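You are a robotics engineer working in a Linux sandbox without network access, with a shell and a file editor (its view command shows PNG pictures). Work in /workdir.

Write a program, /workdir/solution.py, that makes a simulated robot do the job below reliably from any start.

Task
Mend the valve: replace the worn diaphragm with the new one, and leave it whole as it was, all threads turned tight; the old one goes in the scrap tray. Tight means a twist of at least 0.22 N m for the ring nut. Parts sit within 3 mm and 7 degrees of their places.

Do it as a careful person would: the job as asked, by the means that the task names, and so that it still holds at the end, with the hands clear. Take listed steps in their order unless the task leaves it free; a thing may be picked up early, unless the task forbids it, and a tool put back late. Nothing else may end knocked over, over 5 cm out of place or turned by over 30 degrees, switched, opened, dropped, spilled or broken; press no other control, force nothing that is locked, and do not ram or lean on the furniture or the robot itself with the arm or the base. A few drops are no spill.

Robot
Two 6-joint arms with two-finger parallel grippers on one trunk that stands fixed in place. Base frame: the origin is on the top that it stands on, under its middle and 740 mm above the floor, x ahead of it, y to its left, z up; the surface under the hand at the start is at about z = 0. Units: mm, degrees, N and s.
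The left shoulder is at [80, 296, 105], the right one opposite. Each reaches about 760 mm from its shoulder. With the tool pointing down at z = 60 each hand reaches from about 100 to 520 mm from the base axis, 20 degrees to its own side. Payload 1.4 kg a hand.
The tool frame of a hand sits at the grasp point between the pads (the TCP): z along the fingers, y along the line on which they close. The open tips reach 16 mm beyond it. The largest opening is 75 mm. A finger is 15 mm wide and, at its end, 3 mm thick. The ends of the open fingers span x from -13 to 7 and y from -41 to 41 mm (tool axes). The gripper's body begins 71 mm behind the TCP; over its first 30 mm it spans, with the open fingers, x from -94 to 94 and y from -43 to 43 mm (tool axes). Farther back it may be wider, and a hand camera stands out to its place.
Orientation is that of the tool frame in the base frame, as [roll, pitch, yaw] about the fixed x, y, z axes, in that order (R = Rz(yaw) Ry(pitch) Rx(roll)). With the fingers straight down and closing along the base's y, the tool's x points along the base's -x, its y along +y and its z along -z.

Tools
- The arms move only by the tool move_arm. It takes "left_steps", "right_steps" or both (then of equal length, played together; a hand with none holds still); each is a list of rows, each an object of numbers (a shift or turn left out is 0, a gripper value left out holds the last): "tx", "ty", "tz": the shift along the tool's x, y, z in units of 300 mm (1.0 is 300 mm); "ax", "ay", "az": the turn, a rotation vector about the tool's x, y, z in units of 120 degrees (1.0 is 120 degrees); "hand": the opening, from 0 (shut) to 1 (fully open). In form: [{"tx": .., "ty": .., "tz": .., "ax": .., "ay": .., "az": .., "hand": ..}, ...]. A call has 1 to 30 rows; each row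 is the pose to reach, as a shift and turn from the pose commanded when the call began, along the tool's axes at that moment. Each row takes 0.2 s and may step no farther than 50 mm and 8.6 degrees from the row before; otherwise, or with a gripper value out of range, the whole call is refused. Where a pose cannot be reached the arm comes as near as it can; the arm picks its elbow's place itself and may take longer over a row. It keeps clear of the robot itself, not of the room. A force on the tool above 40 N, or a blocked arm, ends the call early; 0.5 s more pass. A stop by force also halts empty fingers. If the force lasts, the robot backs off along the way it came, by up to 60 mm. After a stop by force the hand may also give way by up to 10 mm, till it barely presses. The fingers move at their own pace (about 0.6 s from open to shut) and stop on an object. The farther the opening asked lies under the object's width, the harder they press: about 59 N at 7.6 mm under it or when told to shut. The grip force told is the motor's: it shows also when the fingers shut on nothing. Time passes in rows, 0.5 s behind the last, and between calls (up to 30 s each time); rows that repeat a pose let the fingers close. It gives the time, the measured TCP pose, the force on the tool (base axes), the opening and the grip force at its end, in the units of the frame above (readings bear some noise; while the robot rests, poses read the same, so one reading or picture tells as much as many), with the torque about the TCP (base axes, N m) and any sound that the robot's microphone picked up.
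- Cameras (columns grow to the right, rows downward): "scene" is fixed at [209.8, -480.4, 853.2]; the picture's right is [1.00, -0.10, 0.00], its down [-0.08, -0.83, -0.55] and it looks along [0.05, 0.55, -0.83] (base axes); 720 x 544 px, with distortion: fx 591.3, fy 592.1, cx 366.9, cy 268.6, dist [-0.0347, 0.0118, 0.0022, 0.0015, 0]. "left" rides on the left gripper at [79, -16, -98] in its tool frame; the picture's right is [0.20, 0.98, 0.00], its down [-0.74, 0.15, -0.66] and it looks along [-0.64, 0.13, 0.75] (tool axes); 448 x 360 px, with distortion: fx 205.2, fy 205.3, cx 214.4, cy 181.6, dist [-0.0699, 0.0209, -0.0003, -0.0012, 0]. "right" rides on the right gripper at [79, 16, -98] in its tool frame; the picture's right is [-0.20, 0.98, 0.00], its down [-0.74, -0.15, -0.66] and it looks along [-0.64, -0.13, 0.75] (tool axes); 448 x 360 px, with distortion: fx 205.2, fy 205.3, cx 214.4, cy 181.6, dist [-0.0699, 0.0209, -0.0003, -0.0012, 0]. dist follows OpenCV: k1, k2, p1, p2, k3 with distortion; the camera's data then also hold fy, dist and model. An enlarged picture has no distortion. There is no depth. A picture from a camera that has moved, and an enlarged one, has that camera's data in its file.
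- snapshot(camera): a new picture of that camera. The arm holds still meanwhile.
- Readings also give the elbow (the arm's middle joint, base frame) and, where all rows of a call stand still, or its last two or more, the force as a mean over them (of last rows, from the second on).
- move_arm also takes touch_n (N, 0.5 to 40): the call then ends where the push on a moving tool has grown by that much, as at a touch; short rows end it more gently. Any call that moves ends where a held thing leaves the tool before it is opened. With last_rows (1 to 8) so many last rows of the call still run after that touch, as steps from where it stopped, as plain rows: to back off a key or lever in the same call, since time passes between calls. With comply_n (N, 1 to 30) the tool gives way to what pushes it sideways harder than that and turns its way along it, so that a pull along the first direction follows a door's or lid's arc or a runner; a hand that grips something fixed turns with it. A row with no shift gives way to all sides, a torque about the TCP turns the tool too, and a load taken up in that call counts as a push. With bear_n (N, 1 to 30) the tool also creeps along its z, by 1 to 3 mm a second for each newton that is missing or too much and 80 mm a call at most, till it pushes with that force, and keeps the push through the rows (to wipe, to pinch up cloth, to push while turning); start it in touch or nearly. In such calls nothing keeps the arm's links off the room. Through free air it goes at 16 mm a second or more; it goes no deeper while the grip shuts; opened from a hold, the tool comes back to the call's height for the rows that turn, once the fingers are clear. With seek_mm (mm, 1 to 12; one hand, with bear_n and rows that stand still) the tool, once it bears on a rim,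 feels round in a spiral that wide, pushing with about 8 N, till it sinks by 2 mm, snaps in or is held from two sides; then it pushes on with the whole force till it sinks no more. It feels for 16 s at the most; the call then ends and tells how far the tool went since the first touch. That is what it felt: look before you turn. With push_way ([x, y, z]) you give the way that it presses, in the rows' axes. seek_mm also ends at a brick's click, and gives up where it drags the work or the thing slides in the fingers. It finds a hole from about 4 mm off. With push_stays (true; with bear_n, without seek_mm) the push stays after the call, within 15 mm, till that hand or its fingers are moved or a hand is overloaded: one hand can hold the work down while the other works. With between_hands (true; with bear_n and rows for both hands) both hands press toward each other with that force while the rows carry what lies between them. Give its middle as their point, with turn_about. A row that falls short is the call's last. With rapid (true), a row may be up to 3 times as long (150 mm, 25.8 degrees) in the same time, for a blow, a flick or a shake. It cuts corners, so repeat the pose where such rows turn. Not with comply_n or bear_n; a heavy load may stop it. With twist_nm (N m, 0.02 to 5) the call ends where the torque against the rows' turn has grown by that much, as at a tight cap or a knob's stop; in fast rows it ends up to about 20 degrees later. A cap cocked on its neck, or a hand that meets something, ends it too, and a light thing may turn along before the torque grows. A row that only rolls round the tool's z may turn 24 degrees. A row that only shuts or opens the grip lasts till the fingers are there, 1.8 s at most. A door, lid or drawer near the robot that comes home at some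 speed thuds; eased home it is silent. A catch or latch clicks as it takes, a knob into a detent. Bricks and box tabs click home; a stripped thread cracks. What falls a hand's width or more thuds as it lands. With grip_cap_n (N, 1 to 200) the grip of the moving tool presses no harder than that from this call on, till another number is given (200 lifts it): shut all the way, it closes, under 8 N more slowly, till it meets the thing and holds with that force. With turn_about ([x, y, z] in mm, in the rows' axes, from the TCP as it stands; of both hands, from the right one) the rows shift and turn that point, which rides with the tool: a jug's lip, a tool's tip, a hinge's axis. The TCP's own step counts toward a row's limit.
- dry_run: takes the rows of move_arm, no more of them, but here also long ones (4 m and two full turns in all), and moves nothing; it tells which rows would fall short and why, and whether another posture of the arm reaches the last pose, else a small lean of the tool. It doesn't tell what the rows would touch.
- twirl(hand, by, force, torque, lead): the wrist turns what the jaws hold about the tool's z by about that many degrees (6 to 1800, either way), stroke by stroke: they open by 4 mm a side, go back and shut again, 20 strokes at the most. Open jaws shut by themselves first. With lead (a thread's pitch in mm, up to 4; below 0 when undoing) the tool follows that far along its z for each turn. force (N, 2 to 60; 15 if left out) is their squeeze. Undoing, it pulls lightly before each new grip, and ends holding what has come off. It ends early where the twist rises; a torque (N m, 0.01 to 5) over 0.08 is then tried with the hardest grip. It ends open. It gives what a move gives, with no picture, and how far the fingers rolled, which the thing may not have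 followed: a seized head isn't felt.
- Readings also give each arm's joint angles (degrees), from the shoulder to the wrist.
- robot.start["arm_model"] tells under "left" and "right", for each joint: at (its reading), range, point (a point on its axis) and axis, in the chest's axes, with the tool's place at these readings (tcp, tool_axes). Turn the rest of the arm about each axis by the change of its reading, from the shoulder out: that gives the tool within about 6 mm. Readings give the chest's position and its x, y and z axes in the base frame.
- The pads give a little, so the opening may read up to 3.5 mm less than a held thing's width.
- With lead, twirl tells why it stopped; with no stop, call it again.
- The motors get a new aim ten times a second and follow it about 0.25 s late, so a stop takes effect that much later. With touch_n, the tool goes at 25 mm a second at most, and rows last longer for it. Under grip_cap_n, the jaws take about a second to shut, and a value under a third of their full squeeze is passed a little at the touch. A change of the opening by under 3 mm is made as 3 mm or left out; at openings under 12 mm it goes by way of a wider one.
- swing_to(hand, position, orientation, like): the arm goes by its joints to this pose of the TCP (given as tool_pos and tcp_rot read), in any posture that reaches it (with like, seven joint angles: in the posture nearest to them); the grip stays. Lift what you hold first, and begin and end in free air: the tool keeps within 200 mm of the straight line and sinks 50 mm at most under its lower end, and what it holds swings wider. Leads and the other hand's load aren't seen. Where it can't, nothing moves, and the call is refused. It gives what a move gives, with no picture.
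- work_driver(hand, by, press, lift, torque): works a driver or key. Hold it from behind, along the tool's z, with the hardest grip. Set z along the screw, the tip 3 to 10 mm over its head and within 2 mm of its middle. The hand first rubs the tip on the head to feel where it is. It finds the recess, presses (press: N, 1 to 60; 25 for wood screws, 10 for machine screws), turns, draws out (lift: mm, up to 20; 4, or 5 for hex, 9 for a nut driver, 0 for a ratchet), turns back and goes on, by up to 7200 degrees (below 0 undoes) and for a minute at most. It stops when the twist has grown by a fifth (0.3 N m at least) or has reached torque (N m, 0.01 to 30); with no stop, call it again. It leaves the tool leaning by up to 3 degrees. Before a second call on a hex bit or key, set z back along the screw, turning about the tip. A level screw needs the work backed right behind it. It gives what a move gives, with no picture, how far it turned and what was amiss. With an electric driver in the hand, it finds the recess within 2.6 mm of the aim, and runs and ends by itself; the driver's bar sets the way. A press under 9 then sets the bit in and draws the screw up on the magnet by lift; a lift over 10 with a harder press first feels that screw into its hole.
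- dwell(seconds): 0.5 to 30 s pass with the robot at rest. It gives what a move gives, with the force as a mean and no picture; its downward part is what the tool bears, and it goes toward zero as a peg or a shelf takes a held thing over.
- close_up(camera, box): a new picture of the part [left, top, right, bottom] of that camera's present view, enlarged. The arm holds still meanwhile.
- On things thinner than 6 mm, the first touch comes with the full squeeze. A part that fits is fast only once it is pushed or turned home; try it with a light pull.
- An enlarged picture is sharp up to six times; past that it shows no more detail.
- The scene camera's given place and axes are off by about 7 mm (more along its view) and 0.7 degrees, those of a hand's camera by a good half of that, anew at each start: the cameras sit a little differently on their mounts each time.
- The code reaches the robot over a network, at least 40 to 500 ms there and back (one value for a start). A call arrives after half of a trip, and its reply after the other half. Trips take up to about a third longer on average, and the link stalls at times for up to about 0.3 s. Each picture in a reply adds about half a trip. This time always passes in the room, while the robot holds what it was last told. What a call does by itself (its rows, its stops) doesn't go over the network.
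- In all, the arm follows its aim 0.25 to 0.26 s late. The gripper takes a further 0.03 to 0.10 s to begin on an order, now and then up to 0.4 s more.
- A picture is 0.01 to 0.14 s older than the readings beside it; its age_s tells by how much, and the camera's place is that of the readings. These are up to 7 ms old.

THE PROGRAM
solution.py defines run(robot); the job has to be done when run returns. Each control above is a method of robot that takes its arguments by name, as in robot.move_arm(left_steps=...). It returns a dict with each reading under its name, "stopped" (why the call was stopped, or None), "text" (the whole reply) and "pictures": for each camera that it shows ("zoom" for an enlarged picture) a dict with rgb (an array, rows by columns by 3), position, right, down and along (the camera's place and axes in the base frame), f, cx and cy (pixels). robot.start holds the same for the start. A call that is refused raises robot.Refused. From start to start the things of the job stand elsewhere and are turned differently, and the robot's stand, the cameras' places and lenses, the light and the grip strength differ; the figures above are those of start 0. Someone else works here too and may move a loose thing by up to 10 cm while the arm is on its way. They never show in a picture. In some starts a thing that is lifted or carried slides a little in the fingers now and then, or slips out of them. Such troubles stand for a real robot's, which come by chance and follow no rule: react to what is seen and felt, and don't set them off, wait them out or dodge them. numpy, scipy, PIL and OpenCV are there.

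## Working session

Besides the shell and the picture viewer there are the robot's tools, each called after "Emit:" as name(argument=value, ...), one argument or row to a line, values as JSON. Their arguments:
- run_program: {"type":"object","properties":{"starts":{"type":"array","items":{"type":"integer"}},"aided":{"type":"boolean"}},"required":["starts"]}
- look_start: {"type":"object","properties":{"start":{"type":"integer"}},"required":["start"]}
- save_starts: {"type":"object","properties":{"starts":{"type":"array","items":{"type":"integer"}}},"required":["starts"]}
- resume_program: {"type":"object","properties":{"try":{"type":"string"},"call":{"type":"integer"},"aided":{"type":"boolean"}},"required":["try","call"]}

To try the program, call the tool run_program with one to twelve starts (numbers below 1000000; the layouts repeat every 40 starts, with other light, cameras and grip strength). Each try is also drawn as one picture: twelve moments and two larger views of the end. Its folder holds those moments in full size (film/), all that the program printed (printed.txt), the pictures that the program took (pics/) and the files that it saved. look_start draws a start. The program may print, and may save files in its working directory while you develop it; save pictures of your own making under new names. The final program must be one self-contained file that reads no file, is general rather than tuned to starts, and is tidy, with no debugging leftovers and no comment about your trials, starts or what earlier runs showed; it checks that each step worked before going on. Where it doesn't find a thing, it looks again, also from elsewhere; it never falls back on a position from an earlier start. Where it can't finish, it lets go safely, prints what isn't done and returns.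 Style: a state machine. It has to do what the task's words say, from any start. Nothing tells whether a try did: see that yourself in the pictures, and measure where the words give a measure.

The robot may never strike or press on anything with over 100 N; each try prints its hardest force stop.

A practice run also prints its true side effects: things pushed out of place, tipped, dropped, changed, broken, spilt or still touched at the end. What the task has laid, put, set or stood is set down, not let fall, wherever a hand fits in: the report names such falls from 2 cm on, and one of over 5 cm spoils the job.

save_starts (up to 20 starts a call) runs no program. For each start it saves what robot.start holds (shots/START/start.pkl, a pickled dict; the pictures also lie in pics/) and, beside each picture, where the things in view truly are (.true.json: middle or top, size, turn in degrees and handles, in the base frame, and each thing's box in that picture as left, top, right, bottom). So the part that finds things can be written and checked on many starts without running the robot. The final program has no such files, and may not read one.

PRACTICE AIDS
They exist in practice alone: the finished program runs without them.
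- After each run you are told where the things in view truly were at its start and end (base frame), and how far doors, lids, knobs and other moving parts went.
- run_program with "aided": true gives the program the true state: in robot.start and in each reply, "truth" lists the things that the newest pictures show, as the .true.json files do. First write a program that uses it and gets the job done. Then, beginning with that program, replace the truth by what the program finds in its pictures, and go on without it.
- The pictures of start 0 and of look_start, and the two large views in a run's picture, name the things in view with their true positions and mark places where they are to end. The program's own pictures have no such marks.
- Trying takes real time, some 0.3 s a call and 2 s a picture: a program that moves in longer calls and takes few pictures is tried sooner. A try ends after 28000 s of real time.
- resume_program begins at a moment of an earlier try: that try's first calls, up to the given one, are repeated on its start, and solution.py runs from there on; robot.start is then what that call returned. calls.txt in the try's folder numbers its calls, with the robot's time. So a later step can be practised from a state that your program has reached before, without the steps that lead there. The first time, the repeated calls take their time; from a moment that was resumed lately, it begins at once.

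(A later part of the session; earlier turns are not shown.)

```bash
cd /workdir && ls && cat build.py && cat src/a_geometry.py && cat src/b_vision.py
```

```text
build.py
cal.py
col.py
col2.py
dims1.py
dims2.py
dims3.py
exp1.py
exp2.py
exp3.py
exp4.py
fr.py
kin.py
lay.py
lib0.py
lib1.py
main.py
montage.py
pics
runs
shots
solution.py
src
start0
view
vis0.py
import sys,glob,re
def build(parts,dev=True,out='/workdir/solution.py',extra=''):
    s=''.join(open('/workdir/src/'+p).read() for p in parts)
    if dev: s+=open('/workdir/src/z_dev.py').read()+extra
    else: s=''.join(l for l in s.splitlines(True) if '#DEV' not in l)
    open(out,'w').write(s);compile(s,out,'exec')
"""Mend the dosing valve: swap its worn diaphragm for the new one.

From the body up the valve holds the diaphragm, the piston with its spring, the air cylinder
and the ring nut. The arm nearest to it undoes the nut, stands the parts on the mat, lays the
worn diaphragm in the scrap tray, builds the valve up on the new one and tightens the nut.
All places come from pictures. Lengths are in mm, angles in degrees, poses are 4 x 4 matrices.
"""
from collections import namedtuple
from dataclasses import dataclass
from enum import Enum, auto
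from itertools import product

import cv2
import numpy as np
from scipy.spatial import ConvexHull
from scipy.spatial.transform import Rotation


class Trouble(Exception):
    """A step did not come out as it should."""


# ---------------------------------------------------------------------------------- poses

def pose(place=(0, 0, 0), turn=(0, 0, 0)):
    """The pose with this position and rotation vector."""
    result = np.eye(4)
    result[:3, :3] = Rotation.from_rotvec(turn, degrees=True).as_matrix()
    result[:3, 3] = place
    return result


def inverse(frame):
    return np.linalg.inv(frame)


def apply(frame, points):
    return np.asarray(points) @ frame[:3, :3].T + frame[:3, 3]


def nudge(frame, step, about=None):
    """The frame shifted by step[:3] and turned by step[3:] about a point, by default its origin."""
    about = frame[:3, 3] if about is None else about
    return pose(about + step[:3], step[3:]) @ pose(-about) @ frame


def gap(start, end):
    """The step that nudges start onto end."""
    turn = Rotation.from_matrix(end[:3, :3] @ start[:3, :3].T).as_rotvec(degrees=True)
    return np.r_[end[:3, 3] - start[:3, 3], turn]


def raised(frame, height):
    return pose((0, 0, height)) @ frame


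def length(vector):
    return float(np.linalg.norm(vector))


def bearing(vector):
    return float(np.degrees(np.arctan2(vector[1], vector[0])))


def tilt(frame):
    """The angle between the frame's z and the vertical."""
    return float(np.degrees(np.arccos(np.clip(frame[2, 2], -1, 1))))


def tool_pose(place, heading, lean=0):
    """The tool with its fingers down, leaning by so much toward the heading."""
    return pose(place, (0, 0, heading)) @ pose(turn=(0, 180 - lean, 0))


# --------------------------------------------------------------------------------- shapes

# A convex solid. One that is not traced only hides others: its own outline is not looked for.
Solid = namedtuple("Solid", "corners planes colour traced")


def solid(corners, colour, traced=True):
    corners = np.array(corners, float)
    planes = np.unique(ConvexHull(corners).equations.round(5), axis=0)
    return Solid(corners, planes, colour, traced)


def lathe(profile, colour, at=(0, 0), sides=40, traced=True):
    """A round solid from its profile of (radius, height)."""
    angles = np.arange(sides) * 2 * np.pi / sides
    corners = [(at[0] + r * np.cos(a), at[1] + r * np.sin(a), z) for r, z in profile for a in angles]
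    return solid(corners, colour, traced)


def block(half_x, half_y, bottom, top, colour, bevel=0.6, at=(0, 0), traced=True):
    corners = [(at[0] + i * (half_x - a), at[1] + j * (half_y - b), z + k * c)
               for i, j, (z, k) in product((-1, 1), (-1, 1), ((bottom, 1), (top, -1)))
               for a, b, c in bevel * (1 - np.eye(3))]
    return solid(corners, colour, traced)


def placed(shape, frame):
    """A shape, which is a list of solids, moved to a pose."""
    back = inverse(frame)
    return [s._replace(corners=apply(frame, s.corners), planes=s.planes @ back) for s in shape]


def corners_of(shape):
    return np.vstack([s.corners for s in shape if s.traced])


def finger_shape(opening):
    """The fingers and the gripper's body in the tool frame."""
    shape = [block(45, 52, -85, -66, "dark", at=(-30, 0), traced=False)]
    cuts = [(-3.65, 5.95, 0.2, 2.55, 16), (-5, 7, 0, 2.95, 15), (-15.1, 7, 0, 4.8, 3.9),
            (-30.4, 7.1, 1, 7.9, -13), (-65, 8, 2, 24, -50), (-70, 8, 2, 24, -66)]
    for side, (first, last, traced) in product((-1, 1), ((0, 3, True), (2, 4, True), (3, 6, False))):
        corners = [(x, side * (opening / 2 + y), z) for x0, x1, y0, y1, z in cuts[first:last]
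                   for x in (x0, x1) for y in (y0, y1)]
        shape.append(solid(corners, "dark", traced))
    return shape


def diaphragm_shape(colour):
    return [lathe([(17, 0.6), (17, 6)], colour), lathe([(7, 6), (7, 24.4), (5.4, 26)], colour)]


BODY = ([block(40, 60, -0.5, 8, "dark"), block(25, 25, 30, 52, "steel", 1.2),
         lathe([(22, 52), (22, 62)], "steel")]
        + [block(17.5, 7.5, 8, 30, "dark", at=(0, y)) for y in (-22.5, 22.5)]
        + [block(7, 12, 33, 48, "brass", at=(0, -37), traced=False)]
        + [lathe([(4.8, 8), (4.8, 8.8), (2.9, 10.4)], "steel", at, 16)
           for at in product((-28, 28), (-48, 48))])
COLLAR = [lathe([(22, 62), (22, 68), (21, 70)], "steel")]
PISTON = [lathe([(13.5, 0), (14, 0.5), (14, 20.2), (12.3, 22)], "brass"),
          lathe([(14.02, 14.2), (14.4, 14.9), (14.4, 16.5), (14.02, 17.2)], "dark")]
SPRING = [lathe([(10.5, 0), (10.5, 28)], "steel", traced=False)]
CYLINDER = [lathe([(18.4, 9), (18.4, 60.5), (15, 64.5)], "blue"),
            lathe([(5.9, 64.5), (5.9, 72.5), (5, 74)], "steel")]
NUT = [lathe([(26.4, 0), (27, 0.6), (27, 17.4), (26.4, 18)], "red")]
TRAY = [block(60, 50, 0, 32, "brass", 2)]


# --------------------------------------------------------------------------------- vision

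# Mean and spread of log(red / green), log(blue / green) and log brightness, balanced on the mat.
COLOURS = {
    "mat": ((-0.31, -0.236, -0.15), (0.05, 0.04, 0.5)),
    "dark": ((0.0, -0.06, -0.8), (0.06, 0.06, 0.45)),
    "steel": ((-0.04, -0.07, 0.1), (0.09, 0.06, 0.5)),
    "white": ((0.02, -0.08, 0.4), (0.05, 0.04, 0.45)),
    "red": ((1.1, -0.2, -0.6), (0.3, 0.2, 0.6)),
    "blue": ((-0.62, 0.54, -0.55), (0.25, 0.15, 0.6)),
    "brown": ((0.4, -0.53, -0.65), (0.08, 0.13, 0.45)),
    "brass": ((0.13, -1.1, -0.2), (0.15, 0.35, 0.5)),
}
COLOUR_INDEX = {name: index for index, name in enumerate(COLOURS)}
MEANS, SPREADS = np.array(list(COLOURS.values()), np.float32).swapaxes(0, 1)

# Points on a shape's visible outline, with the colours expected inside and outside of it.
Outline = namedtuple("Outline", "points pixels normals inside outside")


def intrinsics(shot):
    return np.array([[shot["f"], 0, shot["cx"]], [0, shot.get("fy", shot["f"]), shot["cy"]], [0, 0, 1.0]])


def camera_pose(shot):
    axes = np.array([shot["right"], shot["down"], shot["along"]]).T
    return pose(shot["position"], Rotation.from_matrix(axes).as_rotvec(degrees=True))


def white_balance(shot):
    """The colour that grey has in this camera, judged by the green mat."""
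    rgb = shot["rgb"][::3, ::3].reshape(-1, 3) + 1.0
    green = (rgb[:, 1] > 1.15 * rgb[:, 0]) & (rgb[:, 1] > 1.1 * rgb[:, 2]) & (rgb[:, 1] > 30)
    return np.median(rgb[green] if green.any() else rgb, axis=0) / (0.73, 1, 0.79)


def likeness(traits, colour):
    """From 0 to 1, how well pixels suit the colours with these indices."""
    excess = (((traits - MEANS[colour]) / SPREADS[colour]) ** 2).sum(axis=-1) - 2
    return (1 + np.maximum(excess, 0) / 6) ** -3


class Picture:
    """A picture without distortion, taken from a known pose."""

    def __init__(self, shot, place, grey):
        self.matrix, self.place = intrinsics(shot), place
        rgb = shot["rgb"]
        if "dist" in shot:
            rgb = cv2.undistort(rgb, self.matrix, np.array(shot["dist"], float))
        self.raw, self.grey = rgb, grey  #DEV
        self.rgb = cv2.GaussianBlur(rgb.astype(np.float32), (0, 0), 0.8)
        logs = np.log((self.rgb + 2) / grey.astype(np.float32))
        self.traits = np.dstack([logs[..., 0] - logs[..., 1], logs[..., 2] - logs[..., 1],
                                 np.log(np.exp(logs).mean(axis=-1) / 0.84)])

    def project(self, points):
        seen = apply(inverse(self.place), points) @ self.matrix.T
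        return seen[..., :2] / np.maximum(seen[..., 2:], 1e-3)

    def rays(self, pixels):
        rays = np.c_[pixels, np.ones(len(pixels))] @ np.linalg.inv(self.matrix).T @ self.place[:3, :3].T
        return rays / np.linalg.norm(rays, axis=1, keepdims=True)

    def scale(self, point):
        """Pixels to the millimetre at this point."""
        return self.matrix[0, 0] / max(apply(inverse(self.place), point)[2], 1)

    def within(self, pixels, border=0):
        return ((pixels >= border) & (pixels < np.array(self.rgb.shape[1::-1]) - 1 - border)).all(axis=-1)

    def share(self, colour, pixels):
        """How well these pixels suit the colours with these indices; 0 outside the picture."""
        shown = self.within(pixels)
        column, row = np.moveaxis(np.where(shown[..., None], pixels, 0).round().astype(int), -1, 0)
        return likeness(self.traits[row, column], colour) * shown


def first_hits(picture, shape, pixels):
    """For each pixel the solid that it shows, or -1, and the distance to it."""
    origin, rays = picture.place[:3, 3], picture.rays(pixels)
    distances = []
    for piece in shape:
        slope = rays @ piece.planes[:, :3].T
        cut = -(piece.planes[:, :3] @ origin + piece.planes[:, 3]) / np.where(abs(slope) < 1e-9, 1e-9, slope)
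        near = np.where(slope < 0, cut, -np.inf).max(axis=1)
        far = np.where(slope >= 0, cut, np.inf).min(axis=1)
        distances.append(np.where((near < far) & (near > 0), near, np.inf))
    nearest = np.min(distances, axis=0)
    return np.where(np.isfinite(nearest), np.argmin(distances, axis=0), -1), nearest


def outline(picture, shape, others=(), spacing=4):
    """The shape's outline as the picture should show it among the other solids."""
    samples = [np.empty((0, 6))]
    for index, piece in enumerate(shape):
        if not piece.traced or apply(inverse(picture.place), piece.corners)[:, 2].min() < 5:
            continue
        pixels = picture.project(piece.corners)
        start = cv2.convexHull(pixels.astype(np.float32), returnPoints=False)[:, 0]
        end = np.roll(start, -1)
        edges = pixels[end] - pixels[start]
        sizes = np.linalg.norm(edges, axis=1)
        marks = np.r_[0, np.cumsum(sizes)]
        along = np.arange(spacing / 2, min(marks[-1], 5000), spacing)
        edge = np.searchsorted(marks, along) - 1
        part = ((along - marks[edge]) / sizes[edge])[:, None]
        points = piece.corners[start[edge]] * (1 - part) + piece.corners[end[edge]] * part
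        normals = edges[edge, ::-1] * (1, -1) / sizes[edge, None]
        normals *= np.sign(((picture.project(points) - pixels.mean(axis=0)) * normals).sum(axis=1))[:, None]
        samples.append(np.c_[points, normals, np.full(len(edge), index)])
    samples = np.vstack(samples)
    samples = samples[picture.within(picture.project(samples[:, :3]), 4)]
    points, normals, owner = samples[:, :3], samples[:, 3:5], samples[:, 5]
    pixels, solids = picture.project(points), list(shape) + list(others)
    colours = np.array([COLOUR_INDEX[s.colour] for s in solids] + [COLOUR_INDEX["mat"]])
    inner, _ = first_hits(picture, solids, pixels - 1.5 * normals)
    outer, behind = first_hits(picture, solids, pixels + 2.5 * normals)
    distance = np.linalg.norm(points - picture.place[:3, 3], axis=1)
    shown = (inner == owner) & (behind > distance - 1.5) & (colours[inner] != colours[outer])
    return Outline(points[shown], pixels[shown], normals[shown], colours[inner[shown]], colours[outer[shown]])


def edge_offsets(picture, line, reach):
    """How far along its normal each outline point finds its edge, and how clear that edge is."""
    band = int(np.clip(reach / 2, 3, 8))
    steps = np.arange(-reach - band, reach + band + 1)
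    rows = np.arange(len(line.pixels))
    across = line.normals[:, None] * steps[:, None]
    spots = [(line.pixels + side * line.normals[:, ::-1] * (-1, 1))[:, None] + across for side in (-1.5, 0, 1.5)]
    rgb, traits = (np.mean([cv2.remap(layer, spot.astype(np.float32), None, cv2.INTER_LINEAR,
                                      borderMode=cv2.BORDER_REPLICATE) for spot in spots], axis=0)
                   for layer in (picture.rgb, picture.traits))
    at = np.arange(band, len(steps) - band)

    def both_sides(values):
        sums = np.pad(np.cumsum(values, axis=1), ((0, 0), (1, 0))) / band
        return sums[:, at] - sums[:, at - band], sums[:, at + band + 1] - sums[:, at + 1]

    expected = MEANS[line.inside] - MEANS[line.outside]
    telling = expected / (SPREADS[line.inside] ** 2 + SPREADS[line.outside] ** 2)
    inner, outer = both_sides(np.einsum("nsc,nc->ns", traits, telling) / (telling * expected).sum(axis=1)[:, None])
    own_inside, own_outside = both_sides(likeness(traits, line.inside[:, None]))
    _, ground = both_sides(likeness(traits, line.outside[:, None]))
    contrast = np.clip(2.5 * (inner - outer), 0, 1)
    clarity = np.sqrt(own_inside) * np.maximum(contrast * np.sqrt(ground), 0.6 * (own_inside - own_outside))
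    slope = np.pad(np.linalg.norm(rgb[:, 2:] - rgb[:, :-2], axis=2), ((0, 0), (1, 1)))
    best = (clarity * np.sqrt(slope[:, at] + 0.5) * np.exp(-0.5 * (steps[at] / (1.2 * reach)) ** 2)).argmax(axis=1)
    peak = at[best]
    for _ in range(2):
        climb = np.stack([slope[rows, peak + d] for d in (0, -1, 1)]).argmax(axis=0)
        peak = peak + climb.choose([0, -1, 1])
    before, top, after = (slope[rows, peak + d] for d in (-1, 0, 1))
    fraction = np.clip(0.5 * (before - after) / np.minimum(before - 2 * top + after, -1e-6), -0.5, 0.5)
    return steps[peak] + fraction, clarity[rows, best]


def best_slide(picture, line, span):
    """The shift in pixels that best lays the outline on the picture's colours."""
    grid = np.linspace(-span, span, 31)
    slides = np.stack(np.meshgrid(grid, grid), axis=-1).reshape(-1, 1, 2)
    depth = max(3, span / 15) * line.normals
    inner, outer = line.pixels - depth + slides, line.pixels + depth + slides
    score = picture.share(line.inside, inner) * (
        1 + picture.share(line.outside, outer) - picture.share(line.inside, outer))
    return slides[score.mean(axis=1).argmax(), 0]


def locate(picture, shape, guess, spread, others=(), span=0):
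    """Fit a shape to the picture: its pose, and the share of its outline that was found.

    The spread tells how far the guess may be off, along and about its own axes.
    With a span, in mm, the shape is first sought that far around the guess.
    """
    middle = corners_of(shape).mean(axis=0)
    firmness = np.diag(1 / np.square(spread))
    scale = picture.scale(apply(guess, middle))

    def frame(step):
        return guess @ nudge(np.eye(4), step, middle)

    def motion(step, points):
        own = apply(inverse(frame(step)), points)
        return np.stack([picture.project(apply(frame(step + 1e-3 * axis), own)) - picture.project(points)
                         for axis in np.eye(6)], axis=-1) / 1e-3

    dev_keep(picture, shape, guess, spread, others, span)  #DEV
    step = np.zeros(6)
    line = outline(picture, placed(shape, guess), others, 6)
    if span and len(line.points):
        moves = motion(step, apply(guess, middle[None]))[0]
        gain = np.square(spread)[:, None] * moves.T
        step = gain @ np.linalg.solve(moves @ gain + np.eye(2), best_slide(picture, line, span * scale))
    for reach in (4, 3, 2, 1.2, 0.8, 0.6):
        reach = int(np.clip(reach * scale, 3, 30))
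        line = outline(picture, placed(shape, frame(step)), others)
        if len(line.points) < 12:
            return guess, 0.0
        offsets, clarity = edge_offsets(picture, line, reach)
        slopes = np.einsum("ni,nij->nj", line.normals, motion(step, line.points))
        change = np.zeros(6)
        for round_ in range(12):
            misses, slack = offsets - slopes @ change, max(0.8, reach * 0.7 ** round_)
            weights = (clarity > 0.25) * clarity / (1 + (misses / slack) ** 2) ** 2 / (2 * max(1, slack)) ** 2
            change = np.linalg.solve(firmness + (slopes.T * weights) @ slopes,
                                     (slopes.T * weights) @ offsets - firmness @ step)
        step = step + change
    dev_fit(picture, line, offsets, clarity, misses, step, firmness + (slopes.T * weights) @ slopes)  #DEV
    return frame(step), float(np.mean((clarity > 0.25) & (abs(misses) < 1.5)))


class Camera:
    def __init__(self, robot, name):
        self.robot, self.name = robot, name
        self.lens = robot.start["pictures"][name]
        self.grey = white_balance(self.lens)
        self.place = camera_pose(self.lens)

    def snapshot(self):
        shot = self.robot.snapshot(camera=self.name)["pictures"][self.name]
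        return Picture(shot, self.place, self.grey)

    def close_up(self, points, margin):
        """An enlarged picture of the points and so many mm around them; None if they are out of view."""
        seen = apply(inverse(self.place), points)
        if seen[:, 2].min() < 10:
            return None
        pixels = cv2.projectPoints(seen, np.zeros(3), np.zeros(3), intrinsics(self.lens),
                                   np.array(self.lens["dist"], float))[0][:, 0]
        border = margin * self.lens["f"] / seen[:, 2].mean()
        low = np.maximum(pixels.min(axis=0) - border, 0)
        high = np.minimum(pixels.max(axis=0) + border, self.lens["rgb"].shape[1::-1])
        if (high - low).min() < 16:
            return None
        box = [int(round(edge)) for edge in (*low, *high)]
        return Picture(self.robot.close_up(camera=self.name, box=box)["pictures"]["zoom"], self.place, self.grey)
```

```bash
cd /workdir && cat src/c_arm.py && cat src/z_dev.py
```

```text
# ----------------------------------------------------------------------------------- arms

FULL_OPENING = 75


class Arm:
    """One arm with its camera. Poses given to it are true ones; error maps its readings to those."""

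    def __init__(self, robot, side):
        self.robot, self.side, self.reading = robot, side, robot.start
        model = robot.start["arm_model"][side]
        chest = np.array(robot.start["chest position"])
        turning = [i for i, axis in enumerate(model["axis"]) if length(axis) > 0.5]
        self.axes = np.array(model["axis"], float)[turning]
        self.axes /= np.linalg.norm(self.axes, axis=1, keepdims=True)
        self.pivots = np.array(model["point"])[turning] + chest
        self.limits = (np.array(model["range"]) - np.array(model["at"])[:, None])[turning]
        self.rest = pose(np.array(model["tcp"]) + chest,
                         Rotation.from_matrix(np.array(model["tool_axes"]).T).as_rotvec(degrees=True))
        self.base = self.pivots[0, :2]
        self.aim = self.read()
        self.error = np.zeros(6)
        self.eye = Camera(robot, side)
        self.mount = inverse(self.read()) @ self.eye.place

    # ---- what the readings tell

    def read(self):
        turn = Rotation.from_euler("xyz", self.reading[self.side + "_tcp_rot"], degrees=True)
        return pose(self.reading[self.side + "_tool_pos"], turn.as_rotvec(degrees=True))

    @property
    def opening(self):
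        return self.reading[self.side + "_gripper_width"]

    @property
    def twist(self):
        return self.reading[self.side + "_torque"][2]

    def heading(self, place):
        return bearing(np.asarray(place)[:2] - self.base)

    def plane(self, frame):
        """Turns a step from the axes of the arm's plane, in which the error is kept, to the base's."""
        return np.kron(np.eye(2), pose(turn=(0, 0, self.heading(frame[:3, 3])))[:3, :3])

    @property
    def tool(self):
        read = self.read()
        return nudge(read, self.plane(read) @ self.error)

    @tool.setter
    def tool(self, true):
        read = self.read()
        self.error = self.plane(read).T @ gap(read, true)

    def as_read(self, frame):
        return nudge(frame, -self.plane(frame) @ self.error)

    @property
    def camera(self):
        self.eye.place = self.tool @ self.mount
        return self.eye

    def fingers(self):
        return placed(finger_shape(self.opening), self.tool)

    def calibrate(self):
        """Find how the camera truly sits, by the finger tips that it sees."""
        shape = finger_shape(self.opening)
        picture = self.camera.close_up(apply(self.tool, corners_of(shape)), 7)
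        found, score = locate(picture, shape, self.tool, (4, 4, 4, 0.3, 0.3, 0.3), span=7)
        if score > 0.5:
            self.mount = inverse(found) @ self.tool @ self.mount
        return score > 0.5

    # ---- kinematics

    def room(self, frame):
        """Degrees left to the nearest joint limit at this pose; negative if it is out of reach."""
        goal, weights = self.as_read(frame), np.array([1, 1, 1, 3.5, 3.5, 3.5])
        angles = np.zeros(len(self.axes))
        angles[0] = (self.heading(goal[:3, 3]) - self.heading(self.rest[:3, 3])) * self.axes[0, 2]
        for _ in range(25):
            chain, axes, pivots = np.eye(4), [], []
            for axis, pivot, angle in zip(self.axes, self.pivots, angles):
                axes.append(chain[:3, :3] @ axis)
                pivots.append(apply(chain, pivot))
                chain = chain @ nudge(np.eye(4), np.r_[0, 0, 0, axis * angle], pivot)
            tool = chain @ self.rest
            miss = gap(tool, goal) * weights
            if length(miss) < 0.5:
                return float(np.minimum(angles - self.limits[:, 0], self.limits[:, 1] - angles).min())
            slopes = np.c_[np.radians(np.cross(axes, tool[:3, 3] - pivots)), axes].T * weights[:, None]
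            change = np.linalg.solve(slopes.T @ slopes + 0.01 * np.eye(len(angles)), slopes.T @ miss)
            angles += change * min(1, 30 / abs(change).max())
        return -90.0

    # ---- motion

    def row(self, aim, opening=None):
        step = gap(np.eye(4), inverse(self.aim) @ aim) / (300, 300, 300, 120, 120, 120)
        row = dict(zip(("tx", "ty", "tz", "ax", "ay", "az"), map(float, step)))
        return row if opening is None else {**row, "hand": min(opening / FULL_OPENING, 1.0)}

    def send(self, rows, aim, **options):
        """Play rows that end at the aim. The arm may fall short, so the aim is kept near the reading."""
        self.reading = self.robot.move_arm(**{self.side + "_steps": rows}, **options)
        lag = gap(self.read(), aim)
        dev_move(self, rows, options, lag)  #DEV
        lag *= np.repeat([3 / max(3, length(lag[:3])), 1 / max(1, length(lag[3:]))], 3)
        self.aim = nudge(self.read(), lag)
        return self.reading["stopped"]

    def steer(self, aims, pace=40, opening=None, **options):
        """Move through the aims at so many mm a row. Returns why the arm was stopped, if it was."""
        path, last = [], self.aim
        for aim in aims:
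            step = gap(last, aim)
            count = max(1, int(np.ceil(max(length(step[:3]) / pace, length(step[3:]) / 7))))
            path += [nudge(last, step * (k + 1) / count) for k in range(count)]
            last = aim
        for first in range(0, len(path), 24):
            part = path[first:first + 24]
            stopped = self.send([self.row(aim, opening) for aim in part], part[-1], **options)
            if stopped or length(gap(self.read(), part[-1])[:3]) > 25:
                return stopped or "fell short"
        return None

    def go(self, *frames, **options):
        """Move through poses in free air."""
        self.check(self.steer([self.as_read(frame) for frame in frames], **options))

    def check(self, stopped):
        if stopped:
            raise Trouble(f"the {self.side} arm was stopped: {stopped}")

    def shift(self, step, **options):
        """Move the aim by a step, so that the joints' lag stays as it is."""
        return self.steer([nudge(self.aim, np.asarray(step, float))], **options)

    def settle(self, goal, point=np.eye(4), tolerance=0.8, tries=6, detour=(0, 7, 7)):
        """Bring a frame that rides with the tool to the goal; returns how far it is off sideways.

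        The joints stick, but they lag alike when they come from the same side. So each correction
        comes in from a detour (outward, across, up), taken only along the axes that are off.
        """
        for attempt in range(tries + 1):
            frame = self.tool @ point
            plane, miss = self.plane(frame), gap(frame, goal)
            outward, across, up = abs(plane.T @ miss)[:3] > np.array([1, 1, 2]) * tolerance
            askew = length(miss[3:5]) > 2 * tolerance
            if attempt == tries or not (outward or across or up or askew):
                return length(miss[:2])
            axes = np.array([outward or up or askew, across or askew, outward or up or askew])
            step = plane.T @ miss * np.r_[axes, askew, askew, 0] * (1 if attempt < 2 else 0.7)
            aim = nudge(self.aim, plane @ step, frame[:3, 3])
            aside = pose(plane[:3, :3] @ (axes * detour)) @ aim
            self.check(self.steer([aside, aside, aim] if np.any(detour) else [aim], pace=10))

    def roll(self, angle, pace=22, opening=None, **options):
        """Turn about the tool's z, clockwise from above, at so many degrees a row."""
        count = int(np.ceil(abs(angle) / pace))
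        rows = [{**self.row(self.aim, opening), "az": angle * (k + 1) / count / 120} for k in range(count)]
        return self.send(rows, self.aim @ pose(turn=(0, 0, angle)), **options)

    def grip(self, force):
        self.send([self.row(self.aim, 0)], self.aim, grip_cap_n=force)

    def open(self, opening):
        self.send([self.row(self.aim, opening)], self.aim)


# ------------------------------------------------------------------------------ development
import json, pickle, base64, time, sys
np.set_printoptions(suppress=True, precision=2, linewidth=220)
DEV = dict(fit=0, call=0, truth={}, draw=True, tag="")


def dev_keep(picture, shape, guess, spread, others, span):
    if DEV["draw"]:
        pack = lambda S: [(s.corners.astype(np.float32), s.colour, s.traced) for s in S]
        pickle.dump(dict(png=cv2.imencode(".png", picture.raw)[1].tobytes(), K=picture.matrix, place=picture.place, grey=picture.grey, shape=pack(shape), guess=guess, spread=spread, others=pack(others), span=span, who=sys._getframe(2).f_code.co_name), open("fit%03d.pkl" % (DEV["fit"] + 1), "wb"))


def dev_fit(picture, line, offsets, clarity, misses, step, H):
    DEV["fit"] += 1
    good = (clarity > 0.25) & (abs(misses) < 1.5)
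    who = sys._getframe(2).f_code.co_name
    print("     fit", DEV["fit"], who, DEV["tag"], "n", len(good), "inl %.2f" % good.mean(), "x", step, "sd", np.sqrt(np.diag(np.linalg.inv(H))))
    if DEV["draw"]:
        im = picture.raw[:, :, ::-1].copy()
        for u, g, c in zip(line.pixels, good, clarity):
            cv2.circle(im, tuple(np.round(u).astype(int)), 1, (0, 255, 0) if g else (255, 0, 255) if c > 0.25 else (0, 160, 255), -1)
        cv2.imwrite("fit%03d_%s.jpg" % (DEV["fit"], who), im, [1, 88])


STANDARD = ("time:", "chest") + tuple(s + k for s in ("left", "right") for k in ("_tool_pos", "_tcp_rot", "_ft_force", "_torque", "_gripper_width", "_finger_force", "_joint angles", "_elbow", " joints allow"))


def dev_move(arm, rows, options, lag):
    r, h = arm.reading, arm.side
    f = sys._getframe(2)
    names = []
    while f and len(names) < 3 and f.f_code.co_name != "run":
        if f.f_code.co_name not in ("steer", "send"):
            names.append(f.f_code.co_name)
        f = f.f_back
    extra = [l for l in r["text"].split("\n") if l and not l.startswith(STANDARD) and "mean force" not in l and l != r["stopped"]]
    print("#%d [%.0f] %s %s n%d %s: at %s lag %s F %s M %s w %s g %s" % (DEV["call"], r["time"], h[0], "<".join(names), len(rows), options or "", arm.tool[:3, 3].round(1), lag.round(1), r[h + "_ft_force"], r[h + "_torque"], r[h + "_gripper_width"], r[h + "_finger_force"]), ("STOP " + r["stopped"]) if r["stopped"] else "", extra or "")


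class DevRobot:
    def __init__(self, robot):
        self.robot, self.Refused = robot, robot.Refused
        self.start = dict(robot.start)
        if len(self.start.get("pictures") or {}) < 3:
            self.start["pictures"] = {c: self.snapshot(camera=c)["pictures"][c] for c in ("scene", "left", "right")}

    def __getattr__(self, name):
        def call(**kw):
            r = getattr(self.robot, name)(**kw)
            DEV["call"] += 1
            for t in r.get("truth") or []:
                if "centre" in t:
                    now = (t["centre"], t["tilt"])
                    if DEV["truth"].get(t["name"]) != now:
                        print("        TRUTH", t["name"], now, t["yaw"])
                    DEV["truth"][t["name"]] = now
            return r
        return call
```

```bash
cd /workdir && cat exp3.py && cat exp4.py && cat lay.py | head -30 && cat montage.py && ls runs
```

```text
def run(robot):
    DEV['call']=217
    robot=DevRobot(robot)
    a=Arm(robot,'left');scene=Camera(robot,'scene');V=pose((310,200,0));a.calibrate()
    def sight(inside=(),others=(),top=70,spread=(6,6,6,2,2,2),span=0):
        shape=BODY+COLLAR+list(inside)
        p=a.camera.close_up(apply(V,corners_of(shape)),8+span)
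        T,sc=locate(p,shape,V,spread,a.fingers()+list(others),span)
        a.tool=V@inverse(T)@a.tool;print('     error',a.error)
    def look(shape,T,spread,span=0,others=()):
        p=a.camera.close_up(apply(T,corners_of(shape)),6+span)
        T,sc=locate(p,shape,T,spread,a.fingers()+list(others),span);print('     seen',T[:3,3],'tilt %.1f'%tilt(T));return T
    def scn(c,r,z0,z1): scene.close_up(np.array([[c[0]+i*r,c[1]+j*r,z] for i in(-1,1) for j in(-1,1) for z in(z0,z1)]),5)
    def transfer(shape,xy,gz,op,seat,entry,inside,top,roll=0,side=(),hang=()):
        P=pose((*xy,0),(0,0,a.heading(xy)+roll))
        G=lambda P: P@tool_pose((-3,0,gz),0,15)
        a.go(raised(G(P),top-gz),raised(G(P),55),opening=op)
        P=look(shape,P,(10,10,5,1,1,.01),8,side)
        a.go(raised(G(P),12))
        P=look(shape,P,(3,3,3,1,1,.01),0,side)
        a.settle(raised(G(P),12),tolerance=1.3,tries=2,detour=(0,0,0))
        a.shift(gap(a.tool,G(P))*[0,0,1,0,0,0]);a.settle(G(P),tolerance=1.3,tries=2,detour=(0,0,0))
        P=look(shape,P,(2,2,2,1,1,.01),0,side)
        a.grip(25);hold=inverse(a.tool)@P
        a.go(raised(G(P),30),pace=10)
        if hang: shape=CYLINDER;hang=placed(NUT,pose((0,0,-7)));hold=hold@pose((0,0,0))
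        hold=inverse(a.tool)@look(shape+list(hang),a.tool@hold,(2,1,2,1,2,.01),3);print('hold',hold[:3,3])
        S=pose((310,200,0),(0,0,a.heading(V[:3,3])))
        at=lambda z: raised(S,z)@inverse(hold)
        a.go(raised(G(P),top-gz),raised(G(S),top-gz),at(entry+12),pace=25)
        sight(inside,placed(shape+list(hang),a.tool@hold))
        hold=inverse(a.tool)@look(shape+list(hang),a.tool@hold,(2,1,2,1,2,.01),0,placed(BODY+COLLAR+list(inside),V));print('hold',hold[:3,3])
        print('miss',a.settle(raised(S,entry+4),hold))
        sight(inside,placed(shape+list(hang),a.tool@hold),spread=(2,2,2,.5,.5,.5));print('miss',a.settle(raised(S,entry+4),hold))
        print('part at',(a.tool@hold)[:3,3]);scn(V[:3,3],28,55,entry+40)
        if hang:
            a.shift((0,0,103-(a.tool@hold)[2,3],0,0,0),pace=5,touch_n=6);print('part at',(a.tool@hold)[:3,3])
        a.shift((0,0,seat-6-(a.tool@hold)[2,3],0,0,0),pace=4,touch_n=6)
        print('part at',(a.tool@hold)[:3,3]);scn(V[:3,3],28,55,seat+60)
        sight(inside,placed(shape+list(hang),a.tool@hold),spread=(2,2,2,.5,.5,.5));print('part at',(a.tool@hold)[:3,3])
        a.open(op);scn(V[:3,3],28,55,seat+60);a.shift((0,0,25,0,0,0),pace=8);sight(inside,placed(shape+list(hang),raised(S,seat)))
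        look(shape,raised(S,seat),(2,2,2,3,3,.01),0,placed(BODY+COLLAR+list(inside),V));scn(V[:3,3],28,55,seat+60)
        if hang: look(NUT,raised(S,69),(2,2,2,3,3,.01),3,placed(BODY+COLLAR,V)+placed(CYLINDER,raised(V,70)))
        a.go(raised(G(S),top-gz))
    W=placed(diaphragm_shape('white'),pose((0,0,62)));PI=PISTON+placed(SPRING,pose((0,0,22)))
    sight(W,span=10)
    a.go(tool_pose((290,230,150),-20,15));a.go(tool_pose((230,240,110),-20,15),opening=75);a.calibrate()
    transfer(PI,(184,225),19,50,76,88,W,150,roll=-55)
    transfer(CYLINDER+NUT,(264,332),40,66,70,133,W+placed(PI,pose((0,0,76))),190,hang=NUT)

def run(robot):
    DEV['call']=286
    robot=DevRobot(robot)
    a=Arm(robot,'left');scene=Camera(robot,'scene');V=pose((310,200,0));a.mount=pose((1.8,-1.1,-.7))@a.mount
    def sight(inside=(),others=(),top=70,spread=(6,6,6,2,2,2),span=0):
        shape=BODY+COLLAR+list(inside)
        p=a.camera.close_up(apply(V,corners_of(shape)),8+span)
        T,sc=locate(p,shape,V,spread,a.fingers()+list(others),span)
        a.tool=V@inverse(T)@a.tool;print('     error',a.error)
    def look(shape,T,spread,span=0,others=()):
        p=a.camera.close_up(apply(T,corners_of(shape)),6+span)
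        T,sc=locate(p,shape,T,spread,a.fingers()+list(others),span);print('     seen',T[:3,3],'tilt %.1f'%tilt(T));return T
    def scn(c,r,z0,z1): scene.close_up(np.array([[c[0]+i*r,c[1]+j*r,z] for i in(-1,1) for j in(-1,1) for z in(z0,z1)]),5)
    others=placed(NUT,pose((310,200,69)))+placed(CYLINDER,pose((310,200,70)))
    sight((),others,span=6);h=a.heading(V[:3,3])
    a.go(tool_pose((310,200,125),h,8),opening=75);a.go(tool_pose((310,200,100),h,0),tool_pose((310,200,88),h,0),pace=10)
    sight((),others);a.settle(tool_pose((310,200,88),h,0),detour=(0,0,0),tries=3)
    scn(V[:3,3],28,55,100)
    for k in range(9):
        a.roll(-110,opening=70) if k==0 else None
        if k:
            now=(bearing(-a.tool[:3,0])-h+180)%360-180
            a.roll(now-110,opening=70)
        print('centre',a.tool[:3,3],'tilt',180-tilt(a.tool))
        a.settle(tool_pose((310,200,max(83,88-k)),h+110,0),detour=(0,0,0),tries=2,tolerance=1.2)
        a.grip(18)
        if k==0: a.shift((0,0,-4,0,0,0))
        st=None
        for part in range(4):
            st=a.roll(55,pace=11,twist_nm=0.2)
            if st: break
        scn(V[:3,3],28,55,100)
        if st: break
        a.open(70)
    print('STOPPED',k)
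import json,glob,pickle,numpy as np,cv2
L={}
for s in range(40):
    d={}
    for f in glob.glob(f'shots/{s}/pics/*.true.json'):
        for t in json.load(open(f))['things']:
            if 'centre' in t: d[t['name']]=t
    st=pickle.load(open(f'shots/{s}/start.pkl','rb'))
    d['L']=st['left_tool_pos'];d['R']=st['right_tool_pos'];L[s]=d
if __name__=='__main__':
    ims=[]
    for s,d in L.items():
        im=np.full((330,380,3),255,np.uint8);k=0.36
        P=lambda x,y:(int(190-y*k),int(315-x*k))
        def rect(c,a,b,yaw,col):
            u=np.array([np.cos(np.radians(yaw)),np.sin(np.radians(yaw))]);v=np.array([-u[1],u[0]])
            cv2.polylines(im,[np.array([P(*(np.array(c[:2])+i*a/2*u+j*b/2*v)) for i,j in((1,1),(1,-1),(-1,-1),(-1,1))])],True,col,2)
        for y in(300,-300): cv2.circle(im,P(60,y),12,(0,0,0),2)
        cv2.circle(im,P(0,0),16,(90,90,90),2)
        v=d.get('air cylinder') or d.get('ring nut')
        if v: rect(v['centre'],120,80,-90,(0,0,200))
        if 'scrap tray' in d: t=d['scrap tray'];rect(t['centre'],120,100,t['yaw'],(0,190,230))
        if 'leaflet' in d: t=d['leaflet'];rect(t['centre'],420,193,t['yaw'],(200,100,0))
        if 'new diaphragm' in d: cv2.circle(im,P(*d['new diaphragm']['centre'][:2]),6,(0,150,0),-1)
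        for h in 'LR': cv2.drawMarker(im,P(*d[h][:2]),(200,0,200),0,10,2)
        cv2.rectangle(im,(0,0),(379,329),(0,0,0),1);cv2.putText(im,str(s),(5,20),0,.7,(0,0,0),2);ims.append(im)
    M=np.vstack([np.hstack(ims[i*8:i*8+8]) for i in range(5)]);cv2.imwrite('view/m.png',cv2.resize(M,None,fx=.65,fy=.65,interpolation=cv2.INTER_AREA))
    for s,d in L.items():
        v=d.get('air cylinder') or d.get('ring nut');t=d.get('leaflet')
        u=np.array([np.cos(np.radians(t['yaw']+90)),np.sin(np.radians(t['yaw']+90))])
import sys, cv2, numpy as np
def montage(files, cols, out, scale=1.0, labels=None):
    ims=[cv2.imread(f) if isinstance(f,str) else f for f in files]
    ims=[cv2.resize(i,None,fx=scale,fy=scale,interpolation=cv2.INTER_AREA if scale<1 else cv2.INTER_CUBIC) for i in ims]
    h=max(i.shape[0] for i in ims); w=max(i.shape[1] for i in ims)
    rows=(len(ims)+cols-1)//cols
    M=np.zeros((rows*h,cols*w,3),np.uint8)
    for k,i in enumerate(ims):
        r,c=divmod(k,cols); M[r*h:r*h+i.shape[0],c*w:c*w+i.shape[1]]=i
        lab=labels[k] if labels else (files[k].split('/')[-1] if isinstance(files[k],str) else str(k))
        cv2.putText(M,str(lab),(c*w+3,r*h+14),0,0.5,(0,255,255),1)
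    cv2.imwrite(out,M)
if __name__=='__main__':
    montage(sys.argv[4:],int(sys.argv[2]),sys.argv[1],float(sys.argv[3]))
003_start10
004_start10
005_start1
005_start2
005_start25
005_start29
005_start30
005_start34
005_start38
005_start8
006_start30
007_start30
008_start30
009_start30
010_start30
011_start30
012_start30
013_start30
014_start30
015_start30
016_start30
```

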